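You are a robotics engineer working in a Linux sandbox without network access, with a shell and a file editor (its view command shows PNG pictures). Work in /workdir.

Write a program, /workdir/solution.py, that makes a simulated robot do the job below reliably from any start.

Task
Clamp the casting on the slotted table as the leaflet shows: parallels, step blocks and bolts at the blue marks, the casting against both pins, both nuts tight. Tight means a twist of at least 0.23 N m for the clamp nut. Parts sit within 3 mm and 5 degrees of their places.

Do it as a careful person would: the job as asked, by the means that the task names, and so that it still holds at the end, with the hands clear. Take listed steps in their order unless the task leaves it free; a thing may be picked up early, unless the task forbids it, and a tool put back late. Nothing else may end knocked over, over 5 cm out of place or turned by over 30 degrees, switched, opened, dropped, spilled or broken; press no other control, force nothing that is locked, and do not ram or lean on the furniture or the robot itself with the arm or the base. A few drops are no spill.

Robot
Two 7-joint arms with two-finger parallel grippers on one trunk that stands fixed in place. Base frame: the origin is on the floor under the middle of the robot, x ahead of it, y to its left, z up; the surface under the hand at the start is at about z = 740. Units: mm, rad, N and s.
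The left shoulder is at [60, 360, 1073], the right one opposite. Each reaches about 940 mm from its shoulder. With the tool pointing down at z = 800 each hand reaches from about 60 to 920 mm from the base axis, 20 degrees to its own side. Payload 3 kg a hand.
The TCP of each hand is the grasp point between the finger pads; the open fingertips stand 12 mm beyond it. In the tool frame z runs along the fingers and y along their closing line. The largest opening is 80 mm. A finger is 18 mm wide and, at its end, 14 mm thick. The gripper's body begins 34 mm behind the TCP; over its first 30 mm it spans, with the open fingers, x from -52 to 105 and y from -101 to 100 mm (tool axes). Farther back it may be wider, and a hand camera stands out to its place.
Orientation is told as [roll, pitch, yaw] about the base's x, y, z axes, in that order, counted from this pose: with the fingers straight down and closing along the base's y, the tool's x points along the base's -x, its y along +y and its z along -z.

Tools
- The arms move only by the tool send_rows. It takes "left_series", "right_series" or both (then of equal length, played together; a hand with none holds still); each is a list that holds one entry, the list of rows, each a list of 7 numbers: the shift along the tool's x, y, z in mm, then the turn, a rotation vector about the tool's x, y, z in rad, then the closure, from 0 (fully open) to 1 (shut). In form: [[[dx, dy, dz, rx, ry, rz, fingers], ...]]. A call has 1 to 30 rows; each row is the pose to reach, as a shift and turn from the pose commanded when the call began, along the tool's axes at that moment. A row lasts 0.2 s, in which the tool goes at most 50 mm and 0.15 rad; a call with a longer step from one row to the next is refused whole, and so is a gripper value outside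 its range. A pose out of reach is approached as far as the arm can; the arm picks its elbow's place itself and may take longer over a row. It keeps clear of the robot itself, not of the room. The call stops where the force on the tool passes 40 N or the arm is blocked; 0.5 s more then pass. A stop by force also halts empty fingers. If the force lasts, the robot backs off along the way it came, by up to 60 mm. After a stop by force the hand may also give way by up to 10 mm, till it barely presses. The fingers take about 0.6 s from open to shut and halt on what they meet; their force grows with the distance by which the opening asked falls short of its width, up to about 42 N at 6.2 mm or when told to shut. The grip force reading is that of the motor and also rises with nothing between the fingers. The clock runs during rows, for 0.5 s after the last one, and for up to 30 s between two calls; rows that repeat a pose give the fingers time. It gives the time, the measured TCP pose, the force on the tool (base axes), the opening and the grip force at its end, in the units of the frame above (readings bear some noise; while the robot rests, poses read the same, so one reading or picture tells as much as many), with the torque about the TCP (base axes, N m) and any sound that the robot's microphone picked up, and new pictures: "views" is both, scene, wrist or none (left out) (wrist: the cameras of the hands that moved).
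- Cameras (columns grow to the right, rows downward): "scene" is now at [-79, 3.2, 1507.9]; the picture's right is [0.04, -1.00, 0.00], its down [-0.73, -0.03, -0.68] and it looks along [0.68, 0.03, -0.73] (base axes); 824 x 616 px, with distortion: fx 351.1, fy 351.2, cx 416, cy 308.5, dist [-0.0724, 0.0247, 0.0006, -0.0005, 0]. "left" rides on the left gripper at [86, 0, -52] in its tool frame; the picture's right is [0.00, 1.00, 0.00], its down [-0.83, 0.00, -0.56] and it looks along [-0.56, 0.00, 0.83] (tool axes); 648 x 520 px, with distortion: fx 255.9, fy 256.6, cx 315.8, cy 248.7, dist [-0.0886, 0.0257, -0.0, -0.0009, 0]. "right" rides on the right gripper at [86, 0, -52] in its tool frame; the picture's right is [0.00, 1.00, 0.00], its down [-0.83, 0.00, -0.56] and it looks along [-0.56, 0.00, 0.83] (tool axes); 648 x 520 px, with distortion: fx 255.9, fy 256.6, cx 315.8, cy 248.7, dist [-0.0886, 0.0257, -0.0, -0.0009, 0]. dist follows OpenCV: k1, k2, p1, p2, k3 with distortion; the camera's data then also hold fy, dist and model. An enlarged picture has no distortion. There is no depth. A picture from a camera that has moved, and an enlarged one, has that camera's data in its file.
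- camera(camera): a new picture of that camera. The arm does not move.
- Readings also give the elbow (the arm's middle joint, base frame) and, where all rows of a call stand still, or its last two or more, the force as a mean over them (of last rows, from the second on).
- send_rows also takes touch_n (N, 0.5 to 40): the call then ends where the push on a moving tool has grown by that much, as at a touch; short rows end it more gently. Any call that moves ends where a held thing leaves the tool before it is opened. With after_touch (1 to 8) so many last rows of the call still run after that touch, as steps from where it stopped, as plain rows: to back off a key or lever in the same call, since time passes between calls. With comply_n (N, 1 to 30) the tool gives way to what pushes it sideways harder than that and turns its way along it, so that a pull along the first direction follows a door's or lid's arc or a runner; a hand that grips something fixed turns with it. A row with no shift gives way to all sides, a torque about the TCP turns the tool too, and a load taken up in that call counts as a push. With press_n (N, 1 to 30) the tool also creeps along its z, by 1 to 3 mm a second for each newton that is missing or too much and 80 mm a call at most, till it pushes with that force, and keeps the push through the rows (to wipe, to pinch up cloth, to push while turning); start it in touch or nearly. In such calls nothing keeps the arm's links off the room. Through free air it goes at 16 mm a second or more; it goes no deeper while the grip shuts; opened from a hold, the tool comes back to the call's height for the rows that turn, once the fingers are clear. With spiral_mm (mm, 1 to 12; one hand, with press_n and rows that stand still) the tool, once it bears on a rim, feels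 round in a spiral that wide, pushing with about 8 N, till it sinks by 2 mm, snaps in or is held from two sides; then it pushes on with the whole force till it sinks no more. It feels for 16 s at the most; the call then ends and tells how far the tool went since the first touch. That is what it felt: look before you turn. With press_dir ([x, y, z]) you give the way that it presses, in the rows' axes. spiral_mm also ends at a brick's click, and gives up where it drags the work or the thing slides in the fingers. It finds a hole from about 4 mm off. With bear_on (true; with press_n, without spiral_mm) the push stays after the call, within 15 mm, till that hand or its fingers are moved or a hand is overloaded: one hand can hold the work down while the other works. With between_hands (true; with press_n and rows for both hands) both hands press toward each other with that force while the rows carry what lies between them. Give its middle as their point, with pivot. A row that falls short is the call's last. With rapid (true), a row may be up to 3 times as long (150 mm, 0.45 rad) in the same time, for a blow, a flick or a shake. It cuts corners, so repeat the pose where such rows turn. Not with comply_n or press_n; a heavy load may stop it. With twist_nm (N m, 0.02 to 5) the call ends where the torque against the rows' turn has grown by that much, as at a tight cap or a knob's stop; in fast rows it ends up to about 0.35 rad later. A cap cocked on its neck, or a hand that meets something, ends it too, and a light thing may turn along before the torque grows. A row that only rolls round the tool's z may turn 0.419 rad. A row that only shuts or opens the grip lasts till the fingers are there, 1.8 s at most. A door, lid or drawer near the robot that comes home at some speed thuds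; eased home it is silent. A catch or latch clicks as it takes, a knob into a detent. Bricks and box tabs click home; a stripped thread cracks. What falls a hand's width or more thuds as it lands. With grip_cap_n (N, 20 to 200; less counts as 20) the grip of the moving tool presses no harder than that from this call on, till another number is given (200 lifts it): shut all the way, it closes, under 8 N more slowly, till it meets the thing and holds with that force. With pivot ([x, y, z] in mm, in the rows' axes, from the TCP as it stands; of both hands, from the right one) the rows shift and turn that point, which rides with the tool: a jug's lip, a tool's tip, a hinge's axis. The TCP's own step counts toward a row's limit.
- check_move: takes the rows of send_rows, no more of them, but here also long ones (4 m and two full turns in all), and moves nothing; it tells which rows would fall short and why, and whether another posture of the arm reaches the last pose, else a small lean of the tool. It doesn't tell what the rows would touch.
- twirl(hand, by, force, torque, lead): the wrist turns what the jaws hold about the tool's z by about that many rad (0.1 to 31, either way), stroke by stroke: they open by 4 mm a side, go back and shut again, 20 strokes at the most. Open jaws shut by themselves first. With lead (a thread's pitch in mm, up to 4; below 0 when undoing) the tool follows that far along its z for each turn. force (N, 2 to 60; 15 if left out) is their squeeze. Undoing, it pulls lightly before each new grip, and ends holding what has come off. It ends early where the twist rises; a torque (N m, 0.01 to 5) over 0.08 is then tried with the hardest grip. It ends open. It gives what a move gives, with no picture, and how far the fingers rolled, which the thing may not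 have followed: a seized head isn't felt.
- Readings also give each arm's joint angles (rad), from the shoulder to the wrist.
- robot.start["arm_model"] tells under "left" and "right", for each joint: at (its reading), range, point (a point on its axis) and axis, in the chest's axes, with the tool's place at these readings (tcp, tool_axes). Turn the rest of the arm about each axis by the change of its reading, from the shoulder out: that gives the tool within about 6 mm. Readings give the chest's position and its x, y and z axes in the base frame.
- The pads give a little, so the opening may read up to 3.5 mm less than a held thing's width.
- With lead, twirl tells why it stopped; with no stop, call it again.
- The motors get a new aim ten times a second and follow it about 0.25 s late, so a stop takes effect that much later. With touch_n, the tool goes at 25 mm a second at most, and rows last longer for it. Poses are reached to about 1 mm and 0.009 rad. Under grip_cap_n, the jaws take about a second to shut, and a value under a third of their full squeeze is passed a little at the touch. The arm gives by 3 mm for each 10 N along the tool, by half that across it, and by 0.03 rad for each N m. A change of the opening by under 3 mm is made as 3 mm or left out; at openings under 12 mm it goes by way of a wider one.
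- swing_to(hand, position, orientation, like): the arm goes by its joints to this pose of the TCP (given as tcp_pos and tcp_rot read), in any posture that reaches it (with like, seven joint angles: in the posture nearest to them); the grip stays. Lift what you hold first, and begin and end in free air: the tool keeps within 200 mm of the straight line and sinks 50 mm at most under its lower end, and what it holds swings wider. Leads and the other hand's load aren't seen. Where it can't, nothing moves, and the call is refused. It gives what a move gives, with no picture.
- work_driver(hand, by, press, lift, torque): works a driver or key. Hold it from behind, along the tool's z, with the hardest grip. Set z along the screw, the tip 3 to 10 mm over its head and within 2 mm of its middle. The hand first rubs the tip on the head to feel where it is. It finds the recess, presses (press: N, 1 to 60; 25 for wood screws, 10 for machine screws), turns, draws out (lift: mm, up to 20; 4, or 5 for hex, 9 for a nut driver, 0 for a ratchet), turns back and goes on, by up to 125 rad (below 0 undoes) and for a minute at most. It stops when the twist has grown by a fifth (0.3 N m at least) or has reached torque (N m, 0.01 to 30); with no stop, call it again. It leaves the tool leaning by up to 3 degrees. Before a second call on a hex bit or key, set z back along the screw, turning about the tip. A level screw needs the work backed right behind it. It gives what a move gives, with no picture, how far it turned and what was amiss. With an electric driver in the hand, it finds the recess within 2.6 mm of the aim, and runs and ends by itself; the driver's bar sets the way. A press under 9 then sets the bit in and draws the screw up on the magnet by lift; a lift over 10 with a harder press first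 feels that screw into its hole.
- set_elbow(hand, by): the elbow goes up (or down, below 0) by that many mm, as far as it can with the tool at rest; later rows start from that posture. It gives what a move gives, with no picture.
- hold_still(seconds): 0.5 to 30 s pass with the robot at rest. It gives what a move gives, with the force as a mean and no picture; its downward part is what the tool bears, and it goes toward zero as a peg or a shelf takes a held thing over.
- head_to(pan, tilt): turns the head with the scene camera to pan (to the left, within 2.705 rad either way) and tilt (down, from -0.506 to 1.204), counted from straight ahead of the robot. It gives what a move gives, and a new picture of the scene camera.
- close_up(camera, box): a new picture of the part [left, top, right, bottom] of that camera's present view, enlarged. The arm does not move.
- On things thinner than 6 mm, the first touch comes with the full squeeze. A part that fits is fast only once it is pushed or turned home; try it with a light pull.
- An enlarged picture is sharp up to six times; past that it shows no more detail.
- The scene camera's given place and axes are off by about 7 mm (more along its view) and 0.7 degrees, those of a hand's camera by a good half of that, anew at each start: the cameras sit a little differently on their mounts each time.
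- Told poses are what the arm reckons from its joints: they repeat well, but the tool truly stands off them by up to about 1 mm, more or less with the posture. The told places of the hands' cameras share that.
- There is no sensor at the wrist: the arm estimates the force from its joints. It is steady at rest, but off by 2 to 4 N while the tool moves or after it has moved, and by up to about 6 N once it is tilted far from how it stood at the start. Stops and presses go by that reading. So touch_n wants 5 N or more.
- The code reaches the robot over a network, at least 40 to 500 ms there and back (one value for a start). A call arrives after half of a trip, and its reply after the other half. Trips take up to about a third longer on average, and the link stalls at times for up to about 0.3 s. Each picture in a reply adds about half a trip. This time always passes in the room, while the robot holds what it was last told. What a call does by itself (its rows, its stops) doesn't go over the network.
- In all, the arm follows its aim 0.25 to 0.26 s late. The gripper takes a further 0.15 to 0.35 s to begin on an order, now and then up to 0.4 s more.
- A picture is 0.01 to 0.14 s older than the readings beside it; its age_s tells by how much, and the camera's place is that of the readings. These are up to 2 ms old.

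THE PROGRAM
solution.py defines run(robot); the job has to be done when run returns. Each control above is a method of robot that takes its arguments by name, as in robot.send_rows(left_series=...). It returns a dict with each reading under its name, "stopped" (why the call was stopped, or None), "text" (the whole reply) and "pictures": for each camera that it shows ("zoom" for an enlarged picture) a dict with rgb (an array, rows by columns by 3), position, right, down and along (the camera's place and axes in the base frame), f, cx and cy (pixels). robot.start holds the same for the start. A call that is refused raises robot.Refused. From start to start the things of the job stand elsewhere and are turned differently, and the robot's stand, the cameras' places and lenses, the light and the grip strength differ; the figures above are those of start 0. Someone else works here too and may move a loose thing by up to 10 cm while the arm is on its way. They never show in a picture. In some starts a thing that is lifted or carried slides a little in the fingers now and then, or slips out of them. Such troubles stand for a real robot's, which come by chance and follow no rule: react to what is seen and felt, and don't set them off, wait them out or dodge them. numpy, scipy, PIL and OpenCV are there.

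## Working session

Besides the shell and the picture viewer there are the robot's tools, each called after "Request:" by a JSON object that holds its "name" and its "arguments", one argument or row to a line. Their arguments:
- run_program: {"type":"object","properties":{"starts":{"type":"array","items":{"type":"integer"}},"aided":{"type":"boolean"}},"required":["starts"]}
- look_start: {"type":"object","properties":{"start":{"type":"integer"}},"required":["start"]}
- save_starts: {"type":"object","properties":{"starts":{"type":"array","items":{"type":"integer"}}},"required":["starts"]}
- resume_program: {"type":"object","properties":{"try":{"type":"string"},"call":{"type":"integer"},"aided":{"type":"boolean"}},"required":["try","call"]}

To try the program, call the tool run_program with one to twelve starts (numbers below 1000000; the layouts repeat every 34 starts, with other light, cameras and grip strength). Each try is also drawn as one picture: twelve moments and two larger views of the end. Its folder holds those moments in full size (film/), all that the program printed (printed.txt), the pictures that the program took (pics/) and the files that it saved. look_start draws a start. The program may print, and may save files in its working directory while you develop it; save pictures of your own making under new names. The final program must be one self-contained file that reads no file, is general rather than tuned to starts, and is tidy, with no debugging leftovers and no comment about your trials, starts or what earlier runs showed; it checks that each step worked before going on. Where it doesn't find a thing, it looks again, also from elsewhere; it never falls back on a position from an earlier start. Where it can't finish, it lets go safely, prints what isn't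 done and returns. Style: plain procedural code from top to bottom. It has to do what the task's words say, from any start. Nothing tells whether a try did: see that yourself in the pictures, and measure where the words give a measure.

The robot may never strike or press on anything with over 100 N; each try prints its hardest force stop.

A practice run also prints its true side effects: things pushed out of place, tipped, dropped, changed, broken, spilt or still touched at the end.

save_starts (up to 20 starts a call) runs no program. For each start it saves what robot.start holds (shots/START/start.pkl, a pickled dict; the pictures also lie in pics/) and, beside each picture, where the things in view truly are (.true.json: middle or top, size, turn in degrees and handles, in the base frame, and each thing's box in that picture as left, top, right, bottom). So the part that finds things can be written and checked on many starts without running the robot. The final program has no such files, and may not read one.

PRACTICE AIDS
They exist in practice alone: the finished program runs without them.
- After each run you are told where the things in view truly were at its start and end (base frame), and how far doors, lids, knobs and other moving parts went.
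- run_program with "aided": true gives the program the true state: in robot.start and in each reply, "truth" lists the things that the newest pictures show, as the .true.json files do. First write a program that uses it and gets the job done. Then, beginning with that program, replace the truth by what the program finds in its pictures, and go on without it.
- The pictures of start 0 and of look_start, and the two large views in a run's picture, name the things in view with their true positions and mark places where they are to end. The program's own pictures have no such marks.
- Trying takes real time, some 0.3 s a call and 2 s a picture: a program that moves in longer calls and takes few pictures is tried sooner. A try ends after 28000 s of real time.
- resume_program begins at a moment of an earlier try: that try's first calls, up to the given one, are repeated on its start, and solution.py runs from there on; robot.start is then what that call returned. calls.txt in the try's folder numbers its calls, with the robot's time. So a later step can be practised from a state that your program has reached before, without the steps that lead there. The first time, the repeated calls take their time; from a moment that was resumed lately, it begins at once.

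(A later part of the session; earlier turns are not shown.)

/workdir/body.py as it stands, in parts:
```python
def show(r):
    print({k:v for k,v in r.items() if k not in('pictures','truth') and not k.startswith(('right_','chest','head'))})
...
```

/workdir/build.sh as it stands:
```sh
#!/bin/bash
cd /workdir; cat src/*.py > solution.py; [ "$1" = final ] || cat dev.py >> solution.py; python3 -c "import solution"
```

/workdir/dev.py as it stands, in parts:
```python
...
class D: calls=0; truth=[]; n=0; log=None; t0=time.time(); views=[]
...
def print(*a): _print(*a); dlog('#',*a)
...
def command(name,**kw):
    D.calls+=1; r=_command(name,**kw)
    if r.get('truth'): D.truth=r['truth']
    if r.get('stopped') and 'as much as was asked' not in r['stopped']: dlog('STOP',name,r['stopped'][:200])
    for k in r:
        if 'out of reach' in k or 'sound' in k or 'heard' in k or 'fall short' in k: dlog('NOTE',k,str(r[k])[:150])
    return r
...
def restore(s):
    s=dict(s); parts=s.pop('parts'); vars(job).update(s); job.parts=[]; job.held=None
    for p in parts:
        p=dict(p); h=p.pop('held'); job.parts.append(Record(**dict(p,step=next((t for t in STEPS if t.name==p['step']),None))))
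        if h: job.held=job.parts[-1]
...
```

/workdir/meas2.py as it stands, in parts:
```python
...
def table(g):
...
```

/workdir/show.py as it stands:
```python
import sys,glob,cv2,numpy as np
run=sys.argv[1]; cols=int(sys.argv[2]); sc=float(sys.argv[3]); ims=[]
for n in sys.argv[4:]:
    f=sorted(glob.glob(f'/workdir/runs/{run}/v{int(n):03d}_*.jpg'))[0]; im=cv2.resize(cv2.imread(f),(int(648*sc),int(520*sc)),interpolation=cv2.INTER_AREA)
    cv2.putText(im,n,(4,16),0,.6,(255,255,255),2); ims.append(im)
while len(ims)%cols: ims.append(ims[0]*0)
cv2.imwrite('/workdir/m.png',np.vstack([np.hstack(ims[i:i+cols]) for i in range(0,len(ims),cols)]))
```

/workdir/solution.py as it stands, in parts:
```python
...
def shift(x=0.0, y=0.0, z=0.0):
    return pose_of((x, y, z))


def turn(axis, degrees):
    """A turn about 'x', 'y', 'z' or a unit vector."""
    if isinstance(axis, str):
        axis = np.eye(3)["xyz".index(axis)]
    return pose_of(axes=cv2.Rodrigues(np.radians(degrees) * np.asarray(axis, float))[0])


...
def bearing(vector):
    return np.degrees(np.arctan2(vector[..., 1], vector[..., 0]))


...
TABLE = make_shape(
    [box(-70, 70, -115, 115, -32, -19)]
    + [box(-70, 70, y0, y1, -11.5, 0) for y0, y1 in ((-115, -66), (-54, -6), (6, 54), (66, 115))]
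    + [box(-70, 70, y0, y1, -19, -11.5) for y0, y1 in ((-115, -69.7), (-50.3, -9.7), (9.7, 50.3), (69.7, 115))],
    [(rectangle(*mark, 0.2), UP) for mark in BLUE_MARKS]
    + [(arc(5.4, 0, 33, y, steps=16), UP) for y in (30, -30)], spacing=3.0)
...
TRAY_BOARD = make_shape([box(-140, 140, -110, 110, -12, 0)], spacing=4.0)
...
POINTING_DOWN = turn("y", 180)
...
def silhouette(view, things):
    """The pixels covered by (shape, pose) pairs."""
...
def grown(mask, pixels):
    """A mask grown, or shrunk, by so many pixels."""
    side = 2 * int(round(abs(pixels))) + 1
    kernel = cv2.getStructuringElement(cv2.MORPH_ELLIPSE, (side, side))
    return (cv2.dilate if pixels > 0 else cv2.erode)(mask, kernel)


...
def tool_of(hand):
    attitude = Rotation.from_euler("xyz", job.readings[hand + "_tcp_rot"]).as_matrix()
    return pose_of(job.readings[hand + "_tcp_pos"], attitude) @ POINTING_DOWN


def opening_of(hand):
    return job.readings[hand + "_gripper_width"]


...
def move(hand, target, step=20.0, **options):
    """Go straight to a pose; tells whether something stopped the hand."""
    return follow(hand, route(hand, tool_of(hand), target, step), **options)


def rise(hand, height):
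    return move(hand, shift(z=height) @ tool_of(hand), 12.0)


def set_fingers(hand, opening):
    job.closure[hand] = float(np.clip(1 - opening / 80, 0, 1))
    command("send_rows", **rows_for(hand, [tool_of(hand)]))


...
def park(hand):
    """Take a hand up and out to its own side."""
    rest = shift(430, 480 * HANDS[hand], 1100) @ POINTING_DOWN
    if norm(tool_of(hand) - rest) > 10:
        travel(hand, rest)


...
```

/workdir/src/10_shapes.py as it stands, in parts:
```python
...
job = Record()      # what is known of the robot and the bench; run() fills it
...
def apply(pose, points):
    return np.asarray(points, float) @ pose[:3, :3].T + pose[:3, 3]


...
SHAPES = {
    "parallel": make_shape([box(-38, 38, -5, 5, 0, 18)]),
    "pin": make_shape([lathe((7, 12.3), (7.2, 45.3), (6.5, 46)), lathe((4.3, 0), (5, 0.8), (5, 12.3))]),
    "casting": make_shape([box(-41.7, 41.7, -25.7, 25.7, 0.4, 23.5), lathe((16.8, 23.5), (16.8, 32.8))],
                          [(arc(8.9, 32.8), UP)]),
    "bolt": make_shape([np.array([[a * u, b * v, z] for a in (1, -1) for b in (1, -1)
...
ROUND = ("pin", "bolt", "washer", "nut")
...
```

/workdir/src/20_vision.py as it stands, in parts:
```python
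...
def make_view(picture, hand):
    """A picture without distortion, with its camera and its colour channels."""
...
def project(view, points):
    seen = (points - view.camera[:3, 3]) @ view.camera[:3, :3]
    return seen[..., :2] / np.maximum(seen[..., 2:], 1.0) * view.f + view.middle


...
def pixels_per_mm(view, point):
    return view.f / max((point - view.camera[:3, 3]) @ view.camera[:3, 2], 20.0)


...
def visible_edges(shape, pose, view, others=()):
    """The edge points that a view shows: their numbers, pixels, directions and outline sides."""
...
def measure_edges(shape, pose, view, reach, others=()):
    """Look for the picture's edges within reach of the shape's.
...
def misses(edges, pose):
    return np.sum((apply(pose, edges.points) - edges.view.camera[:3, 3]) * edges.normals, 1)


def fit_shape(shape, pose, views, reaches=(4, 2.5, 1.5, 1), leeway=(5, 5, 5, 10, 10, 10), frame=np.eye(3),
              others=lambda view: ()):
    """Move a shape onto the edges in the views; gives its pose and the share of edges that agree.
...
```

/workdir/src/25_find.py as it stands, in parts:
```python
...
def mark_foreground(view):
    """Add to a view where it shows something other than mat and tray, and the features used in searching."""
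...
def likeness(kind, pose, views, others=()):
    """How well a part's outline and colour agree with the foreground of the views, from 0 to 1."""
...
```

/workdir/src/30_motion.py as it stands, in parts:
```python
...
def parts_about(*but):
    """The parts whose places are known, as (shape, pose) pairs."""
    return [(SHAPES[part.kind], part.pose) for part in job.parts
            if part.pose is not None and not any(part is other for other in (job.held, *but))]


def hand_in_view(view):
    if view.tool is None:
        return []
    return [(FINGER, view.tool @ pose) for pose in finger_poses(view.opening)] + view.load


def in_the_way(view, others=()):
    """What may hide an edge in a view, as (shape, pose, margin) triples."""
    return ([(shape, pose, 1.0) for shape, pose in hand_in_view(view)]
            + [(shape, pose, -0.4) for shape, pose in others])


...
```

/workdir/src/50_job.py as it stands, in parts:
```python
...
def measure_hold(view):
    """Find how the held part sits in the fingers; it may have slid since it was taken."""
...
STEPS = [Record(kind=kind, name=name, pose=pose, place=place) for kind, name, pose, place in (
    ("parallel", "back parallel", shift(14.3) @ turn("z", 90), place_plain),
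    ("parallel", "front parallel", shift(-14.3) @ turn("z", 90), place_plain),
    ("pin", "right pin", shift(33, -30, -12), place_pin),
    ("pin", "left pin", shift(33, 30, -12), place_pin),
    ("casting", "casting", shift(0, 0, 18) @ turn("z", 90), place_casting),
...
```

View /workdir/runs/010_start0/film.png

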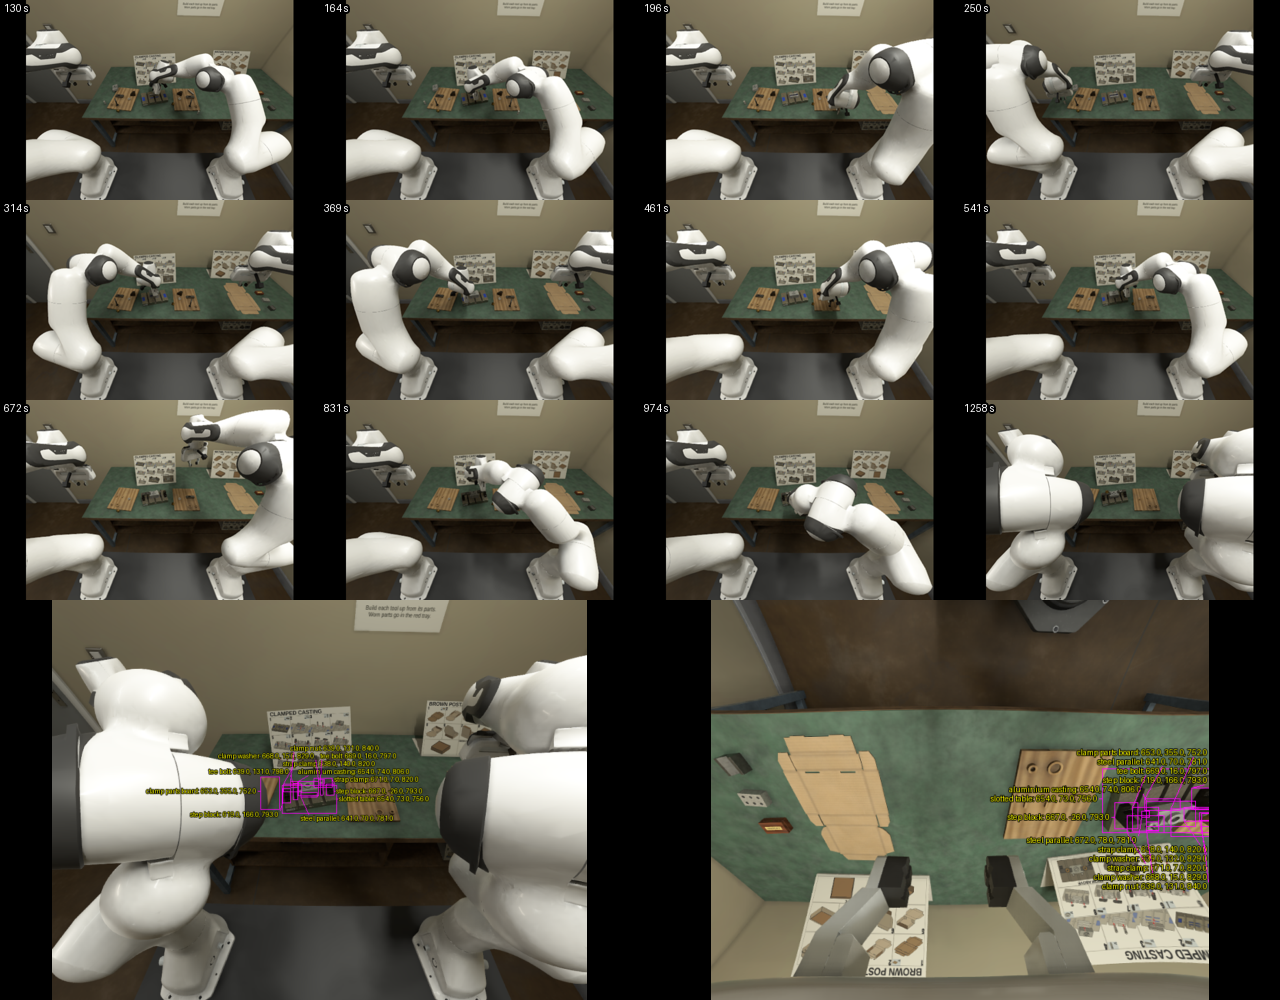

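```bash
cd /workdir && cat > off.py <<'EOF'
import os; os.environ['OMP_NUM_THREADS']='1'
import glob,pickle,sys,time
exec(''.join(open(f).read() for f in sorted(glob.glob('/workdir/src/*.py'))))
np.set_printoptions(precision=2,suppress=True,linewidth=170)
NAMES={'aluminium casting':'casting','clamp nut':'nut','clamp washer':'washer','slotted table':'table','steel parallel':'parallel','step block':'block','stop pin':'pin','strap clamp':'strap','tee bolt':'bolt'}
def load(f):
    d=pickle.load(open(f,'rb')); s=dict(d['state']); parts=s.pop('parts'); vars(job).update(s); job.parts=[]; job.held=None
    for p in parts:
        p=dict(p); h=p.pop('held'); job.parts.append(Record(**dict(p,step=next((t for t in STEPS if t.name==p['step']),None))))
        if h: job.held=job.parts[-1]
    V=[]
    for e in d['views']:
        pic=dict(e['pic'],rgb=cv2.imdecode(e['pic']['rgb'],1)); v=make_view(pic,e['hand']); v.tool=e['tool']; v.opening=e['opening']; v.truth=e['truth']; v.rgb=pic['rgb']; V.append(v)
    return d,V
def truth_of(v,kind,c):
    o=[t for t in v.truth if NAMES.get(t['name'])==kind]
    return min(o,key=lambda t:norm(c-t['centre'])) if o else None
def draw(v,things,fg=False):
    im=v.rgb[...,::-1].copy()
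    if fg: im=np.uint8(im*.6); im[...,0]=np.maximum(im[...,0],v.foreground*255); im[~v.known]//=3
    for s,p in things:
        for u in visible_edges(s,p,v)[1]: im[int(round(u[1])),int(round(u[0]))]=(0,0,255)
    return im[::-1,::-1]
def sheet(ims,cols,sc=1):
    ims=[cv2.resize(i,None,fx=sc,fy=sc,interpolation=cv2.INTER_AREA) for i in ims]
    while len(ims)%cols: ims.append(ims[0]*0)
    cv2.imwrite('/workdir/m.png',np.vstack([np.hstack(ims[i:i+cols]) for i in range(0,len(ims),cols)]))
EOF
cat > t4.py <<'EOF'
from off import *
for f in sorted(glob.glob('runs/010_start0/d*hold.pkl')):
    d,V=load(f); print(f[-12:-9],job.held.kind,[apply(inv(job.table),t['centre'])[:2] for t in V[0].truth if NAMES.get(t['name']) in('parallel','casting')])
ims=[]
for n in (71,75):
    d,V=load(f'runs/010_start0/d{n:03d}_stock.pkl'); p=job.parts[d['focus']]
    for v in V: mark_foreground(v)
    pose,share=fit_shape(SHAPES[p.kind],p.pose,V,others=in_the_way); print(share,likeness(p.kind,pose,V))
    ims+=[draw(v,[(SHAPES[p.kind],pose)],1) for v in V]
ims[2:]=[draw(v,[]) for v in V]
sheet(ims,2,.7)
EOF
python3 t4.py
cat > t5.py <<'EOF'
from off import *
R={}
for f in sorted(sum([glob.glob(f'runs/{r}/d*stock.pkl') for r in sys.argv[1:]],[])):
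    d,V=load(f)
    if d['focus'] is None: continue
    p=job.parts[d['focus']]; S=SHAPES[p.kind]; o=lambda v:in_the_way(v,parts_about(p))
    pose,share=fit_shape(S,p.pose,V,(3,2,1.5,1,.7),others=o)
    if share<.7: continue
    A=[];b=[];w=[]
    for v in V:
        e=measure_edges(S,pose,v,.7,o(v)); n=e.normals@pose[:3,:3]; q=e.points-S.centre; ex=n*q/np.abs(S.corners-S.centre).max(0)
        if p.kind in ROUND: ex=np.c_[ex[:,0]+ex[:,1],ex[:,2]]
        A.append(np.c_[n,np.cross(q,n)/20,ex]); b.append(-misses(e,pose)); w.append(e.strength*np.sqrt(e.lengths))
    A,b,w=np.vstack(A),np.concatenate(b),np.concatenate(w)
    x=least_squares(lambda x:np.r_[(A@x-b)*w,.05*x],np.zeros(A.shape[1]),loss='cauchy',f_scale=.15).x
    R.setdefault(p.kind,[]).append(x[6:])
for k,v in R.items(): print(k,len(v),np.median(v,0),np.std(v,0))
EOF
python3 t5.py 010_start0 008_start0
```

```text
023 parallel [array([227.86, 360.4 ]), array([14.1 ,  0.53]), array([-14.76,   0.53])]
028 pin [array([227.86, 360.4 ]), array([18.23,  0.53]), array([-13.79,   0.29])]
033 pin [array([227.86, 360.4 ]), array([18.23,  0.53]), array([-13.79,   0.29])]
038 casting [array([0.76, 0.77]), array([18.23,  0.53]), array([-13.79,   0.29])]
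043 bolt [array([1.01, 1.74]), array([18.23,  0.53]), array([-13.79,   0.29])]
053 bolt [array([1.01, 1.74]), array([18.23,  0.53]), array([-13.79,   0.29])]
058 block [array([1.01, 1.74]), array([18.23,  0.53]), array([-13.79,   0.29])]
063 block [array([1.01, 1.74]), array([18.23,  0.53]), array([-13.79,   0.29])]
068 strap [array([1.01, 1.74]), array([18.23,  0.53]), array([-13.79,   0.29])]
093 strap [array([1.01, 1.74]), array([18.23,  0.53]), array([-13.79,   0.29])]
098 washer [array([1.01, 1.74]), array([18.23,  0.53]), array([-13.79,   0.29])]
103 washer [array([1.01, 1.74]), array([18.23,  0.53]), array([-13.79,   0.29])]
108 nut [array([1.01, 1.74]), array([18.23,  0.53]), array([-13.79,   0.29])]
112 nut [array([1.01, 1.74]), array([18.23,  0.53]), array([-13.79,   0.29])]
0.8162401112859317 0.35648087
0.8230252949294274 0.3587368
parallel 3 [-0.16 -0.01 -0.21] [0.17 0.02 0.06]
pin 2 [ 0.07 -0.12] [0.06 0.09]
casting 1 [-0.07  0.18 -0.47] [0. 0. 0.]
bolt 3 [-0.02  0.13] [0.04 0.08]
block 2 [-0.07 -0.11 -0.16] [0.02 0.06 0.01]
strap 5 [-0.24  0.04 -0.05] [0.15 0.06 0.1 ]
washer 2 [ 0.06 -0.13] [0.01 0.03]
nut 2 [-0.07 -0.2 ] [0.02 0.02]
```

View /workdir/m.png

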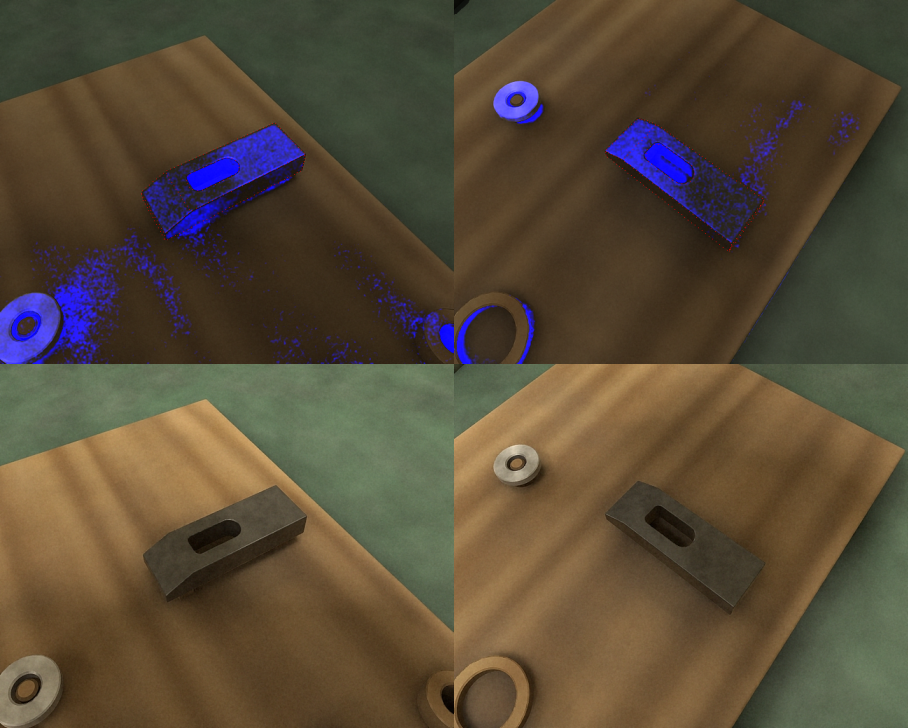

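```bash
cd /workdir && cat > exp.py <<'EOF'
def run(robot):
    s,_=pickle.load(open('/workdir/runs/010_start0/state90.pkl','rb')); s.pop('lenses'); restore(s); job.robot=robot; job.readings=robot.start; h='right'; job.closure[h]=1
    T=inv(job.table)
    def tell(tag):
        r=command('camera',camera=h)
        print(tag,opening_of(h),apply(T,tool_of(h)[:3,3]),[apply(T,t['centre']) for t in D.truth if 'parallel' in t['name']])
    tell('before'); set_fingers(h,14.5); tell('open'); rise(h,45); tell('risen')
    set_fingers(h,0)
    for depth in (3,8,13,18,23,28):
        p=job.table@shift(-110,-30,12-depth)@turn('z',90)@POINTING_DOWN
        if depth==3: move(h,shift(z=70)@p)
        move(h,p); move(h,job.table@shift(15)@T@p,5,touch_n=6) or move(h,job.table@shift(30)@T@p,.6,touch_n=6)
        q=apply(T,tool_of(h)[:3,3]); print(depth,'z_tool',round(q[2],1),'thick',round(-70-q[0],1))
        move(h,p)
EOF
cat src/*.py dev.py exp.py > solution.py
cat > t6.py <<'EOF'
from off import *
R={}
for f in sorted(sum([glob.glob(f'runs/{r}/d*stock.pkl') for r in sys.argv[1:]],[])):
    d,V=load(f)
    for v in V:
        tr=silhouette(v,[(TRAY_BOARD,p) for p in job.trays.values()]); wood=(grown(tr,-8)>0)&(grown(silhouette(v,parts_about()+[(TABLE,job.table)]),12)==0)
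        if wood.sum()<8000 or not job.parts: continue
        w,b=np.median(v.warmth[wood]),np.median(v.blueness[wood]); l=np.median(v.light[wood])
        R.setdefault('woodmed',[]).append([w-job.mat_colour[v.hand][0],b-job.mat_colour[v.hand][1],0])
        c=np.c_[v.warmth[wood]-w,v.blueness[wood]-b,v.light[wood]-l][::50]; R.setdefault('wood',[]).extend(c)
        for p in job.parts:
            m=(grown(silhouette(v,[(SHAPES[p.kind],p.pose)]),-2)>0)&(tr>0)
            if m.sum()>100 and p.grade>.6 and not p.step: R.setdefault(p.kind,[]).extend(np.c_[v.warmth[m]-w,v.blueness[m]-b,v.light[m]-l][::7])
for k,c in R.items():
    c=np.array(c); print(f'{k:9}',*[np.percentile(x,[2,25,50,75,98]) for x in (c[:,0],c[:,1],c[:,2])])
EOF
python3 t6.py 010_start0
```

```text
woodmed   [0.34 0.35 0.36 0.38 0.39] [-0.23 -0.2  -0.19 -0.17 -0.15] [0. 0. 0. 0. 0.]
wood      [-0.04 -0.01 -0.    0.02  0.05] [-0.1  -0.03  0.    0.02  0.07] [-0.55 -0.13  0.    0.12  0.43]
block     [-0.12 -0.08  0.02  0.08  0.18] [-0.42 -0.18 -0.06  0.08  0.18] [-1.89 -1.28 -1.07 -0.84 -0.47]
strap     [-0.2  -0.17 -0.15 -0.05  0.05] [-0.14  0.08  0.2   0.24  0.3 ] [-1.51 -0.72 -0.45 -0.23  0.08]
parallel  [-0.2  -0.18 -0.17 -0.12  0.04] [-0.16  0.22  0.24  0.26  0.31] [-0.71 -0.11  0.36  0.44  0.7 ]
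pin       [-0.17 -0.15 -0.14 -0.13 -0.13] [0.17 0.19 0.2  0.21 0.25] [-0.07 -0.03 -0.    0.09  0.23]
bolt      [-0.21 -0.17 -0.14 -0.1   0.05] [-0.06  0.11  0.18  0.23  0.3 ] [-1.69 -1.26 -1.02 -0.71 -0.2 ]
casting   [-0.18 -0.17 -0.16 -0.11 -0.08] [0.13 0.18 0.26 0.28 0.28] [-0.47 -0.39  0.05  0.19  0.3 ]
washer    [-0.2  -0.18 -0.17 -0.13  0.04] [-0.09  0.19  0.25  0.28  0.3 ] [-0.98 -0.08  0.19  0.41  0.58]
nut       [0.01 0.08 0.1  0.12 0.2 ] [-0.73 -0.51 -0.43 -0.36 -0.1 ] [-1.06 -0.72 -0.58 -0.48 -0.17]
```

Request:
{"name": "resume_program", "arguments": {
  "try": "010_start0",
  "call": 87,
  "aided": true
}}

```text
start 0: the program ran to its end; ended at 237 s after 31 calls; force stops 0; side effects: none; picture: runs/011_start0/film.png
truly, at the start (base frame, mm): slotted table middle [654.0, 73.0, 756.0], turned -76.0 degrees; aluminium casting middle [788.0, 478.0, 764.0], turned 18.0 degrees; stop pin middle [577.0, 510.0, 763.0], turned 59.0 degrees; tee bolt middle [557.0, 392.0, 796.0], turned -97.0 degrees; steel parallel middle [814.0, -295.0, 757.0], turned -169.0 degrees; step block middle [688.0, 278.0, 773.0], turned -176.0 degrees; strap clamp middle [663.0, 399.0, 766.0], turned -97.0 degrees; clamp washer middle [631.0, 302.0, 762.0], turned -97.0 degrees; stop pin middle [477.0, -298.0, 763.0], turned 46.0 degrees; tee bolt middle [551.0, -241.0, 796.0], turned -90.0 degrees; steel parallel middle [727.0, -278.0, 761.0], turned -146.0 degrees; step block middle [701.0, -167.0, 773.0], turned 148.0 degrees; strap clamp middle [656.0, -260.0, 766.0], turned -90.0 degrees; clamp washer middle [636.0, -160.0, 762.0], turned -90.0 degrees; clamp nut middle [497.0, 372.0, 754.0], turned 73.0 degrees; clamp nut middle [580.0,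 -97.0, 754.0], turned -51.0 degrees
truly, at the end (base frame, mm): slotted table middle [654.0, 73.0, 756.0], turned -76.0 degrees; aluminium casting middle [788.0, 478.0, 764.0], turned 18.0 degrees; stop pin middle [577.0, 510.0, 763.0], turned 59.0 degrees; tee bolt middle [557.0, 392.0, 796.0], turned -97.0 degrees; steel parallel middle [670.0, 78.0, 781.0], turned -76.0 degrees; step block middle [688.0, 278.0, 773.0], turned -176.0 degrees; strap clamp middle [663.0, 399.0, 766.0], turned -97.0 degrees; clamp washer middle [631.0, 302.0, 762.0], turned -97.0 degrees; stop pin middle [477.0, -298.0, 763.0], turned 46.0 degrees; tee bolt middle [551.0, -241.0, 796.0], turned -90.0 degrees; steel parallel middle [641.0, 70.0, 781.0], turned -76.0 degrees; step block middle [701.0, -167.0, 773.0], turned 148.0 degrees; strap clamp middle [656.0, -260.0, 766.0], turned -90.0 degrees; clamp washer middle [636.0, -160.0, 762.0], turned -90.0 degrees; clamp nut middle [497.0, 372.0, 754.0], turned 73.0 degrees; clamp nut middle [580.0, -97.0, 754.0], turned -51.0 degrees
before 9.5 [-13.9   0.   16.2] [array([14.1,  0.5,  9. ]), array([-13.8,   0.3,   9. ])]
open 14.6 [-14.    0.   16.2] [array([16.3,  1. ,  9. ]), array([-13.8,   0.3,   9. ])]
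risen 14.6 [-14.2   0.5  61.1] [array([16.3,  1. ,  9. ]), array([-13.8,   0.3,   9. ])]
3 z_tool 8.7 thick 13.3
8 z_tool 4.6 thick 13.6
13 z_tool -0.9 thick 13.5
18 z_tool -5.1 thick 13.5
23 z_tool -10.4 thick 17.3
28 z_tool -15.4 thick 20.5
```

```bash
cd /workdir && cat > exp.py <<'EOF'
def run(robot):
    s,_=pickle.load(open('/workdir/runs/010_start0/state90.pkl','rb')); s.pop('lenses'); restore(s); job.robot=robot; job.readings=robot.start; h='right'; job.closure[h]=1
    T=inv(job.table)
    def tell(tag):
        t=job.readings['time']; r=command('camera',camera=h)
        print(tag,opening_of(h),round(t-t0,1),[apply(T,t['centre'])[0].round(1) for t in D.truth if 'parallel' in t['name']])
    for ws in ((17.5,),(16.5,),(8.5,16.5),(15.7,),(8.5,14.5),(13,),(14.5,)):
        for w in ws: t0=job.readings['time']; set_fingers(h,w)
        tell(ws); set_fingers(h,0)
EOF
cat src/*.py dev.py exp.py > solution.py
```

```text
(no output)
```

Request:
{"name": "resume_program", "arguments": {
  "try": "010_start0",
  "call": 87,
  "aided": true
}}

```text
start 0: the program ran to its end; ended at 203 s after 23 calls; force stops 0; side effects: clamping parallel1 is still touched; picture: runs/012_start0/film.png
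truly, at the start (base frame, mm): slotted table middle [654.0, 73.0, 756.0], turned -76.0 degrees; aluminium casting middle [788.0, 478.0, 764.0], turned 18.0 degrees; stop pin middle [577.0, 510.0, 763.0], turned 59.0 degrees; tee bolt middle [557.0, 392.0, 796.0], turned -97.0 degrees; steel parallel middle [814.0, -295.0, 757.0], turned -169.0 degrees; step block middle [688.0, 278.0, 773.0], turned -176.0 degrees; strap clamp middle [663.0, 399.0, 766.0], turned -97.0 degrees; clamp washer middle [631.0, 302.0, 762.0], turned -97.0 degrees; stop pin middle [477.0, -298.0, 763.0], turned 46.0 degrees; tee bolt middle [551.0, -241.0, 796.0], turned -90.0 degrees; steel parallel middle [727.0, -278.0, 761.0], turned -146.0 degrees; step block middle [701.0, -167.0, 773.0], turned 148.0 degrees; strap clamp middle [656.0, -260.0, 766.0], turned -90.0 degrees; clamp washer middle [636.0, -160.0, 762.0], turned -90.0 degrees; clamp nut middle [497.0, 372.0, 754.0], turned 73.0 degrees; clamp nut middle [580.0, -97.0, 754.0], turned -51.0 degrees
truly, at the end (base frame, mm): slotted table middle [654.0, 73.0, 756.0], turned -76.0 degrees; aluminium casting middle [788.0, 478.0, 764.0], turned 18.0 degrees; stop pin middle [577.0, 510.0, 763.0], turned 59.0 degrees; tee bolt middle [557.0, 392.0, 796.0], turned -97.0 degrees; steel parallel middle [670.0, 78.0, 781.0], turned -76.0 degrees; step block middle [688.0, 278.0, 773.0], turned -176.0 degrees; strap clamp middle [663.0, 399.0, 766.0], turned -97.0 degrees; clamp washer middle [631.0, 302.0, 762.0], turned -97.0 degrees; stop pin middle [477.0, -298.0, 763.0], turned 46.0 degrees; tee bolt middle [551.0, -241.0, 796.0], turned -90.0 degrees; steel parallel middle [641.0, 70.0, 781.0], turned -76.0 degrees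; step block middle [701.0, -167.0, 773.0], turned 148.0 degrees; strap clamp middle [656.0, -260.0, 766.0], turned -90.0 degrees; clamp washer middle [636.0, -160.0, 762.0], turned -90.0 degrees; clamp nut middle [497.0, 372.0, 754.0], turned 73.0 degrees; clamp nut middle [580.0, -97.0, 754.0], turned -51.0 degrees
(17.5,) 17.6 2.0 [np.float64(16.3), np.float64(-13.8)]
(16.5,) 16.6 2.1 [np.float64(16.3), np.float64(-13.8)]
(8.5, 16.5) 16.7 1.5 [np.float64(16.3), np.float64(-13.8)]
(15.7,) 15.7 1.9 [np.float64(16.3), np.float64(-13.8)]
(8.5, 14.5) 14.8 1.7 [np.float64(16.3), np.float64(-13.8)]
(13,) 12.6 1.6 [np.float64(16.3), np.float64(-13.8)]
(14.5,) 14.6 1.8 [np.float64(16.3), np.float64(-13.8)]
```

```bash
cd /workdir && cat > exp.py <<'EOF'
def run(robot):
    s,_=pickle.load(open('/workdir/runs/010_start0/state90.pkl','rb')); s.pop('lenses'); restore(s); job.robot=robot; job.readings=robot.start; h='right'; job.closure[h]=1
    T=inv(job.table)
    def where():
        command('camera',camera=h); return sorted(float(apply(T,t['centre'])[0].round(1)) for t in D.truth if 'parallel' in t['name'])
    def rows(ws,dz=0.):
        command('send_rows',right_series=[[[0,0,dz*(k+1),0,0,0,1-w/80] for k,w in enumerate(ws)]]); job.closure[h]=1-ws[-1]/80
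    tests={'relax8.5,14.5':lambda:(rows([8.5]),rows([14.5])),'relax6,9,15':lambda:(rows([6]),rows([9]),rows([15])),'13':lambda:rows([13]),'11.5':lambda:rows([11.5]),
      'moving14.5':lambda:rows([14.5]*4,-.05),'ramp':lambda:rows([2,4,6,8,10,12,14,14.5],-.02),'cap':lambda:(command('send_rows',right_series=[[[0,0,0,0,0,0,1]]*3],grip_cap_n=20),rows([14.5])),'cap17':lambda:rows([17]),'cap13':lambda:rows([13])}
    for k,f in tests.items():
        a=where(); rise(h,1.); move(h,shift(*job.table[:3,0]*(a[1]-a[0]-27.5))@tool_of(h)); move(h,shift(z=-3)@tool_of(h),.5,touch_n=6)
        a=where(); f(); w=opening_of(h); b=where(); print(k,w,'gap',round(a[1]-a[0]-23.5,1),'push',round(b[1]-a[1],1),round(b[0]-a[0],1)); set_fingers(h,0)
EOF
cat src/*.py dev.py exp.py > solution.py
```

```text
(no output)
```

Request:
{"name": "resume_program", "arguments": {
  "try": "010_start0",
  "call": 87,
  "aided": true
}}

```text
start 0: the program ran to its end; ended at 271 s after 76 calls; force stops 0; side effects: clamping parallel1 is still touched; picture: runs/013_start0/film.png
truly, at the start (base frame, mm): slotted table middle [654.0, 73.0, 756.0], turned -76.0 degrees; aluminium casting middle [788.0, 478.0, 764.0], turned 18.0 degrees; stop pin middle [577.0, 510.0, 763.0], turned 59.0 degrees; tee bolt middle [557.0, 392.0, 796.0], turned -97.0 degrees; steel parallel middle [814.0, -295.0, 757.0], turned -169.0 degrees; step block middle [688.0, 278.0, 773.0], turned -176.0 degrees; strap clamp middle [663.0, 399.0, 766.0], turned -97.0 degrees; clamp washer middle [631.0, 302.0, 762.0], turned -97.0 degrees; stop pin middle [477.0, -298.0, 763.0], turned 46.0 degrees; tee bolt middle [551.0, -241.0, 796.0], turned -90.0 degrees; steel parallel middle [727.0,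 -278.0, 761.0], turned -146.0 degrees; step block middle [701.0, -167.0, 773.0], turned 148.0 degrees; strap clamp middle [656.0, -260.0, 766.0], turned -90.0 degrees; clamp washer middle [636.0, -160.0, 762.0], turned -90.0 degrees; clamp nut middle [497.0, 372.0, 754.0], turned 73.0 degrees; clamp nut middle [580.0, -97.0, 754.0], turned -51.0 degrees
truly, at the end (base frame, mm): slotted table middle [654.0, 73.0, 756.0], turned -76.0 degrees; aluminium casting middle [788.0, 478.0, 764.0], turned 18.0 degrees; stop pin middle [577.0, 510.0, 763.0], turned 59.0 degrees; tee bolt middle [557.0, 392.0, 796.0], turned -97.0 degrees; steel parallel middle [691.0, 83.0, 781.0], turned -76.0 degrees; step block middle [688.0, 278.0, 773.0], turned -176.0 degrees; strap clamp middle [663.0, 399.0, 766.0], turned -97.0 degrees; clamp washer middle [631.0, 302.0, 762.0], turned -97.0 degrees; stop pin middle [477.0, -298.0, 763.0], turned 46.0 degrees; tee bolt middle [551.0, -241.0, 796.0], turned -90.0 degrees; steel parallel middle [664.0, 76.0, 781.0], turned -76.0 degrees; step block middle [701.0, -167.0, 773.0], turned 148.0 degrees; strap clamp middle [656.0, -260.0, 766.0], turned -90.0 degrees; clamp washer middle [636.0, -160.0, 762.0], turned -90.0 degrees; clamp nut middle [497.0, 372.0, 754.0], turned 73.0 degrees; clamp nut middle [580.0, -97.0, 754.0], turned -51.0 degrees
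relax8.5,14.5 14.8 gap 4.4 push 0.0 0.0
relax6,9,15 14.8 gap 4.1 push 5.3 0.7
13 12.6 gap 3.4 push 2.9 -1.0
11.5 11.5 gap 4.1 push 2.2 0.0
moving14.5 14.6 gap 3.6 push 4.2 0.2
ramp 14.0 gap 4.4 push 5.0 0.0
cap 14.0 gap 4.3 push 2.0 0.0
cap17 16.9 gap 3.4 push 2.2 0.2
cap13 13.0 gap 4.4 push 0.0 0.0
```

```bash
cd /workdir
cat > exp.py <<'EOF'
def run(robot):
    s,_=pickle.load(open('/workdir/runs/010_start0/state477.pkl','rb')); s.pop('lenses'); restore(s); job.robot=robot; job.readings=robot.start; h='left'; job.closure[h]=1
    T=inv(job.table)
    def where():
        command('camera',camera=h); print('tool',apply(T,tool_of(h)[:3,3]),round(bearing(tool_of(h)[:3,0])),[(t['name'].split()[-1],apply(T,t['centre']),t['yaw'],t['tilt']) for t in D.truth if apply(T,t['centre'])[1]>50 and apply(T,t['centre'])[1]<80])
    def tw(**k):
        t=job.readings['time']; r=command('twirl',hand=h,**k); print(k,round(r['time']-t),[l for l in r['text'].split('\n') if not l.startswith(('right_','chest','head','left_j','left_e','left_tcp'))]); where()
    where()
    tw(by=12,force=15,torque=.33,lead=1.5)
    tw(by=31,force=15,torque=.33,lead=1.5)
    tw(by=31,force=15,torque=.33,lead=1.5)
    set_fingers(h,0); where()
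    for k in range(8):
        r=command('send_rows',left_series=[[[0,0,0,0,0,.015,1]]*3]); print(r['left_wrist_torque'],round(bearing(tool_of(h)[:3,0]),1))
    where()
EOF
cat src/*.py dev.py exp.py > solution.py
```

```text
(no output)
```

Request:
{"name": "resume_program", "arguments": {
  "try": "010_start0",
  "call": 525,
  "aided": true
}}

```text
start 0: the program ran to its end; ended at 1046 s after 18 calls; force stops 1, the hardest at 46 N; side effects: none; picture: runs/014_start0/film.png
truly, at the start (base frame, mm): slotted table middle [654.0, 73.0, 756.0], turned -76.0 degrees; aluminium casting middle [788.0, 478.0, 764.0], turned 18.0 degrees; stop pin middle [577.0, 510.0, 763.0], turned 59.0 degrees; tee bolt middle [557.0, 392.0, 796.0], turned -97.0 degrees; steel parallel middle [814.0, -295.0, 757.0], turned -169.0 degrees; step block middle [688.0, 278.0, 773.0], turned -176.0 degrees; strap clamp middle [663.0, 399.0, 766.0], turned -97.0 degrees; clamp washer middle [631.0, 302.0, 762.0], turned -97.0 degrees; stop pin middle [477.0, -298.0, 763.0], turned 46.0 degrees; tee bolt middle [551.0, -241.0, 796.0], turned -90.0 degrees; steel parallel middle [727.0, -278.0, 761.0], turned -146.0 degrees; step block middle [701.0, -167.0, 773.0], turned 148.0 degrees; strap clamp middle [656.0, -260.0, 766.0], turned -90.0 degrees; clamp washer middle [636.0, -160.0, 762.0], turned -90.0 degrees; clamp nut middle [497.0, 372.0, 754.0], turned 73.0 degrees; clamp nut middle [580.0, -97.0, 754.0], turned -51.0 degrees
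truly, at the end (base frame, mm): slotted table middle [667.0, 114.0, 756.0], turned -83.0 degrees; aluminium casting middle [665.0, 100.0, 806.0], turned -84.0 degrees; stop pin middle [696.0, 148.0, 783.0], turned 54.0 degrees; tee bolt middle [660.0, 174.0, 797.0], turned -174.0 degrees; step block middle [620.0, 168.0, 793.0], turned -75.0 degrees; strap clamp middle [643.0, 147.0, 825.0], turned 102.0 degrees; clamp washer middle [631.0, 303.0, 762.0], turned -97.0 degrees; stop pin middle [703.0, 89.0, 783.0], turned 49.0 degrees; tee bolt middle [619.0, -86.0, 754.0], turned 138.0 degrees; steel parallel middle [652.0, 112.0, 781.0], turned -83.0 degrees; step block middle [701.0, -167.0, 773.0], turned 148.0 degrees; strap clamp middle [656.0, -260.0, 766.0], turned -90.0 degrees; clamp washer middle [636.0, -160.0, 762.0], turned -90.0 degrees; clamp nut middle [497.0, 372.0, 754.0], turned 73.0 degrees; clamp nut middle [577.0, -96.0, 753.0], turned -58.0 degrees; clamp parts board middle [653.0, 356.0, 752.0], turned -97.0 degrees
tool [-0.8 63.  79.3] 152 [('pin', array([58.5, 62.6, 11. ]), 54.0, 0), ('clamp', array([ 6.8, 74.5, 53. ]), 102.0, 7)]
{'by': 12, 'force': 15, 'torque': 0.33, 'lead': 1.5} 3 ['time: 1024.5', 'left_wrist_force: [0.1, 1.8, -0.2]', 'left_mean force: [0.12, 1.8, -0.21]', 'left_wrist_torque: [-0.05, 0.19, -0.07]', 'left_gripper_width: 0.0', 'left_grip_force: 32.3', 'stops so far: 1, the hardest at 46 N', 'fingers rolled: 0.0', 'strokes: 0', 'stopped: the jaws are shut, and hold nothing']
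tool [-0.8 63.  79.4] 152 [('pin', array([58.5, 62.6, 11. ]), 54.0, 0), ('clamp', array([ 6.8, 74.5, 53. ]), 102.0, 7)]
{'by': 31, 'force': 15, 'torque': 0.33, 'lead': 1.5} 3 ['time: 1027.6', 'left_wrist_force: [0.1, 1.7, -0.3]', 'left_mean force: [0.16, 1.78, -0.2]', 'left_wrist_torque: [-0.04, 0.19, -0.07]', 'left_gripper_width: 0.0', 'left_grip_force: 32.3', 'stops so far: 1, the hardest at 46 N', 'fingers rolled: 0.0', 'strokes: 0', 'stopped: the jaws are shut, and hold nothing']
tool [-0.8 63.  79.4] 152 [('pin', array([58.5, 62.6, 11. ]), 54.0, 0), ('clamp', array([ 6.8, 74.5, 53. ]), 102.0, 7)]
{'by': 31, 'force': 15, 'torque': 0.33, 'lead': 1.5} 3 ['time: 1030.8', 'left_wrist_force: [0.2, 1.8, -0.2]', 'left_mean force: [0.17, 1.76, -0.22]', 'left_wrist_torque: [-0.05, 0.21, -0.06]', 'left_gripper_width: 0.0', 'left_grip_force: 32.8', 'stops so far: 1, the hardest at 46 N', 'fingers rolled: 0.0', 'strokes: 0', 'stopped: the jaws are shut, and hold nothing']
tool [-0.8 63.  79.4] 152 [('pin', array([58.5, 62.6, 11. ]), 54.0, 0), ('clamp', array([ 6.8, 74.5, 53. ]), 102.0, 7)]
tool [-0.8 63.  79.4] 152 [('pin', array([58.5, 62.6, 11. ]), 54.0, 0), ('clamp', array([ 6.8, 74.5, 53. ]), 102.0, 7)]
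[0.0, 0.27, -0.06] 151.2
[-0.09, 0.12, 0.0] 150.2
[-0.28, 0.15, 0.07] 149.2
[-0.13, 0.28, 0.01] 148.7
[-0.08, 0.11, 0.0] 147.7
[-0.17, 0.09, 0.03] 146.9
[-0.02, 0.11, 0.04] 145.9
[-0.05, 0.25, -0.04] 145.1
tool [-0.9 62.8 79.5] 145 [('pin', array([58.5, 62.6, 11. ]), 54.0, 0), ('clamp', array([ 6.8, 74.5, 53. ]), 102.0, 7)]
```

```bash
cd /workdir
cat > t7.py <<'EOF'
from off import *
ims=[]
for f in sys.argv[1:]:
    d,V=load(glob.glob('runs/%s*/d%03d_hold.pkl'%(f.split(':')[0],int(f.split(':')[1])))[0]); v=V[0]; S=SHAPES[job.held.kind]; h0=job.hold; measure_hold(v); p=v.tool@job.hold; c=apply(p,S.centre)
    t=truth_of(v,job.held.kind,c); print(f,job.held.kind,round(v.share,2),'moved',apply(job.hold,S.centre)-apply(h0,S.centre),'err(tool)',(c-t['centre'])@v.tool[:3,:3],t.get('size'))
    u=project(v,c); r=int(S.radius*pixels_per_mm(v,c)*1.0); k=560/(2*r)
    im=cv2.warpAffine(v.rgb[...,::-1],np.array([[k,0,280-k*u[0]],[0,k,280-k*u[1]]]),(560,560),flags=cv2.INTER_CUBIC); im=np.uint8(255*(im/255.)**.7)
    for q in visible_edges(S,p,v,[(a,b,1.) for a,b in hand_in_view(v)[:2]])[1]: cv2.circle(im,tuple(np.int32((q-u)*k+280)),1,(0,0,255),-1)
    ims.append(im[::-1,::-1])
sheet(ims,2)
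EOF
python3 t7.py 010:98 010:103 010:108 010:112
```

```text
010:98 washer 0.78 moved [-1.4  -0.3   2.39] err(tool) [-2.45 -0.14  0.4 ] [25.0, 25.0, 5.0]
010:103 washer 0.75 moved [-2.22 -0.37  1.68] err(tool) [-2.97 -0.41  1.58] [25.0, 25.0, 5.0]
010:108 nut 0.88 moved [ 0.97 -0.08 -1.59] err(tool) [ 0.71 -0.51 -2.21] [28.0, 28.0, 16.0]
010:112 nut 0.74 moved [-0.57 -0.65 -0.41] err(tool) [-0.9  -0.45  0.53] [28.0, 28.0, 16.0]
```

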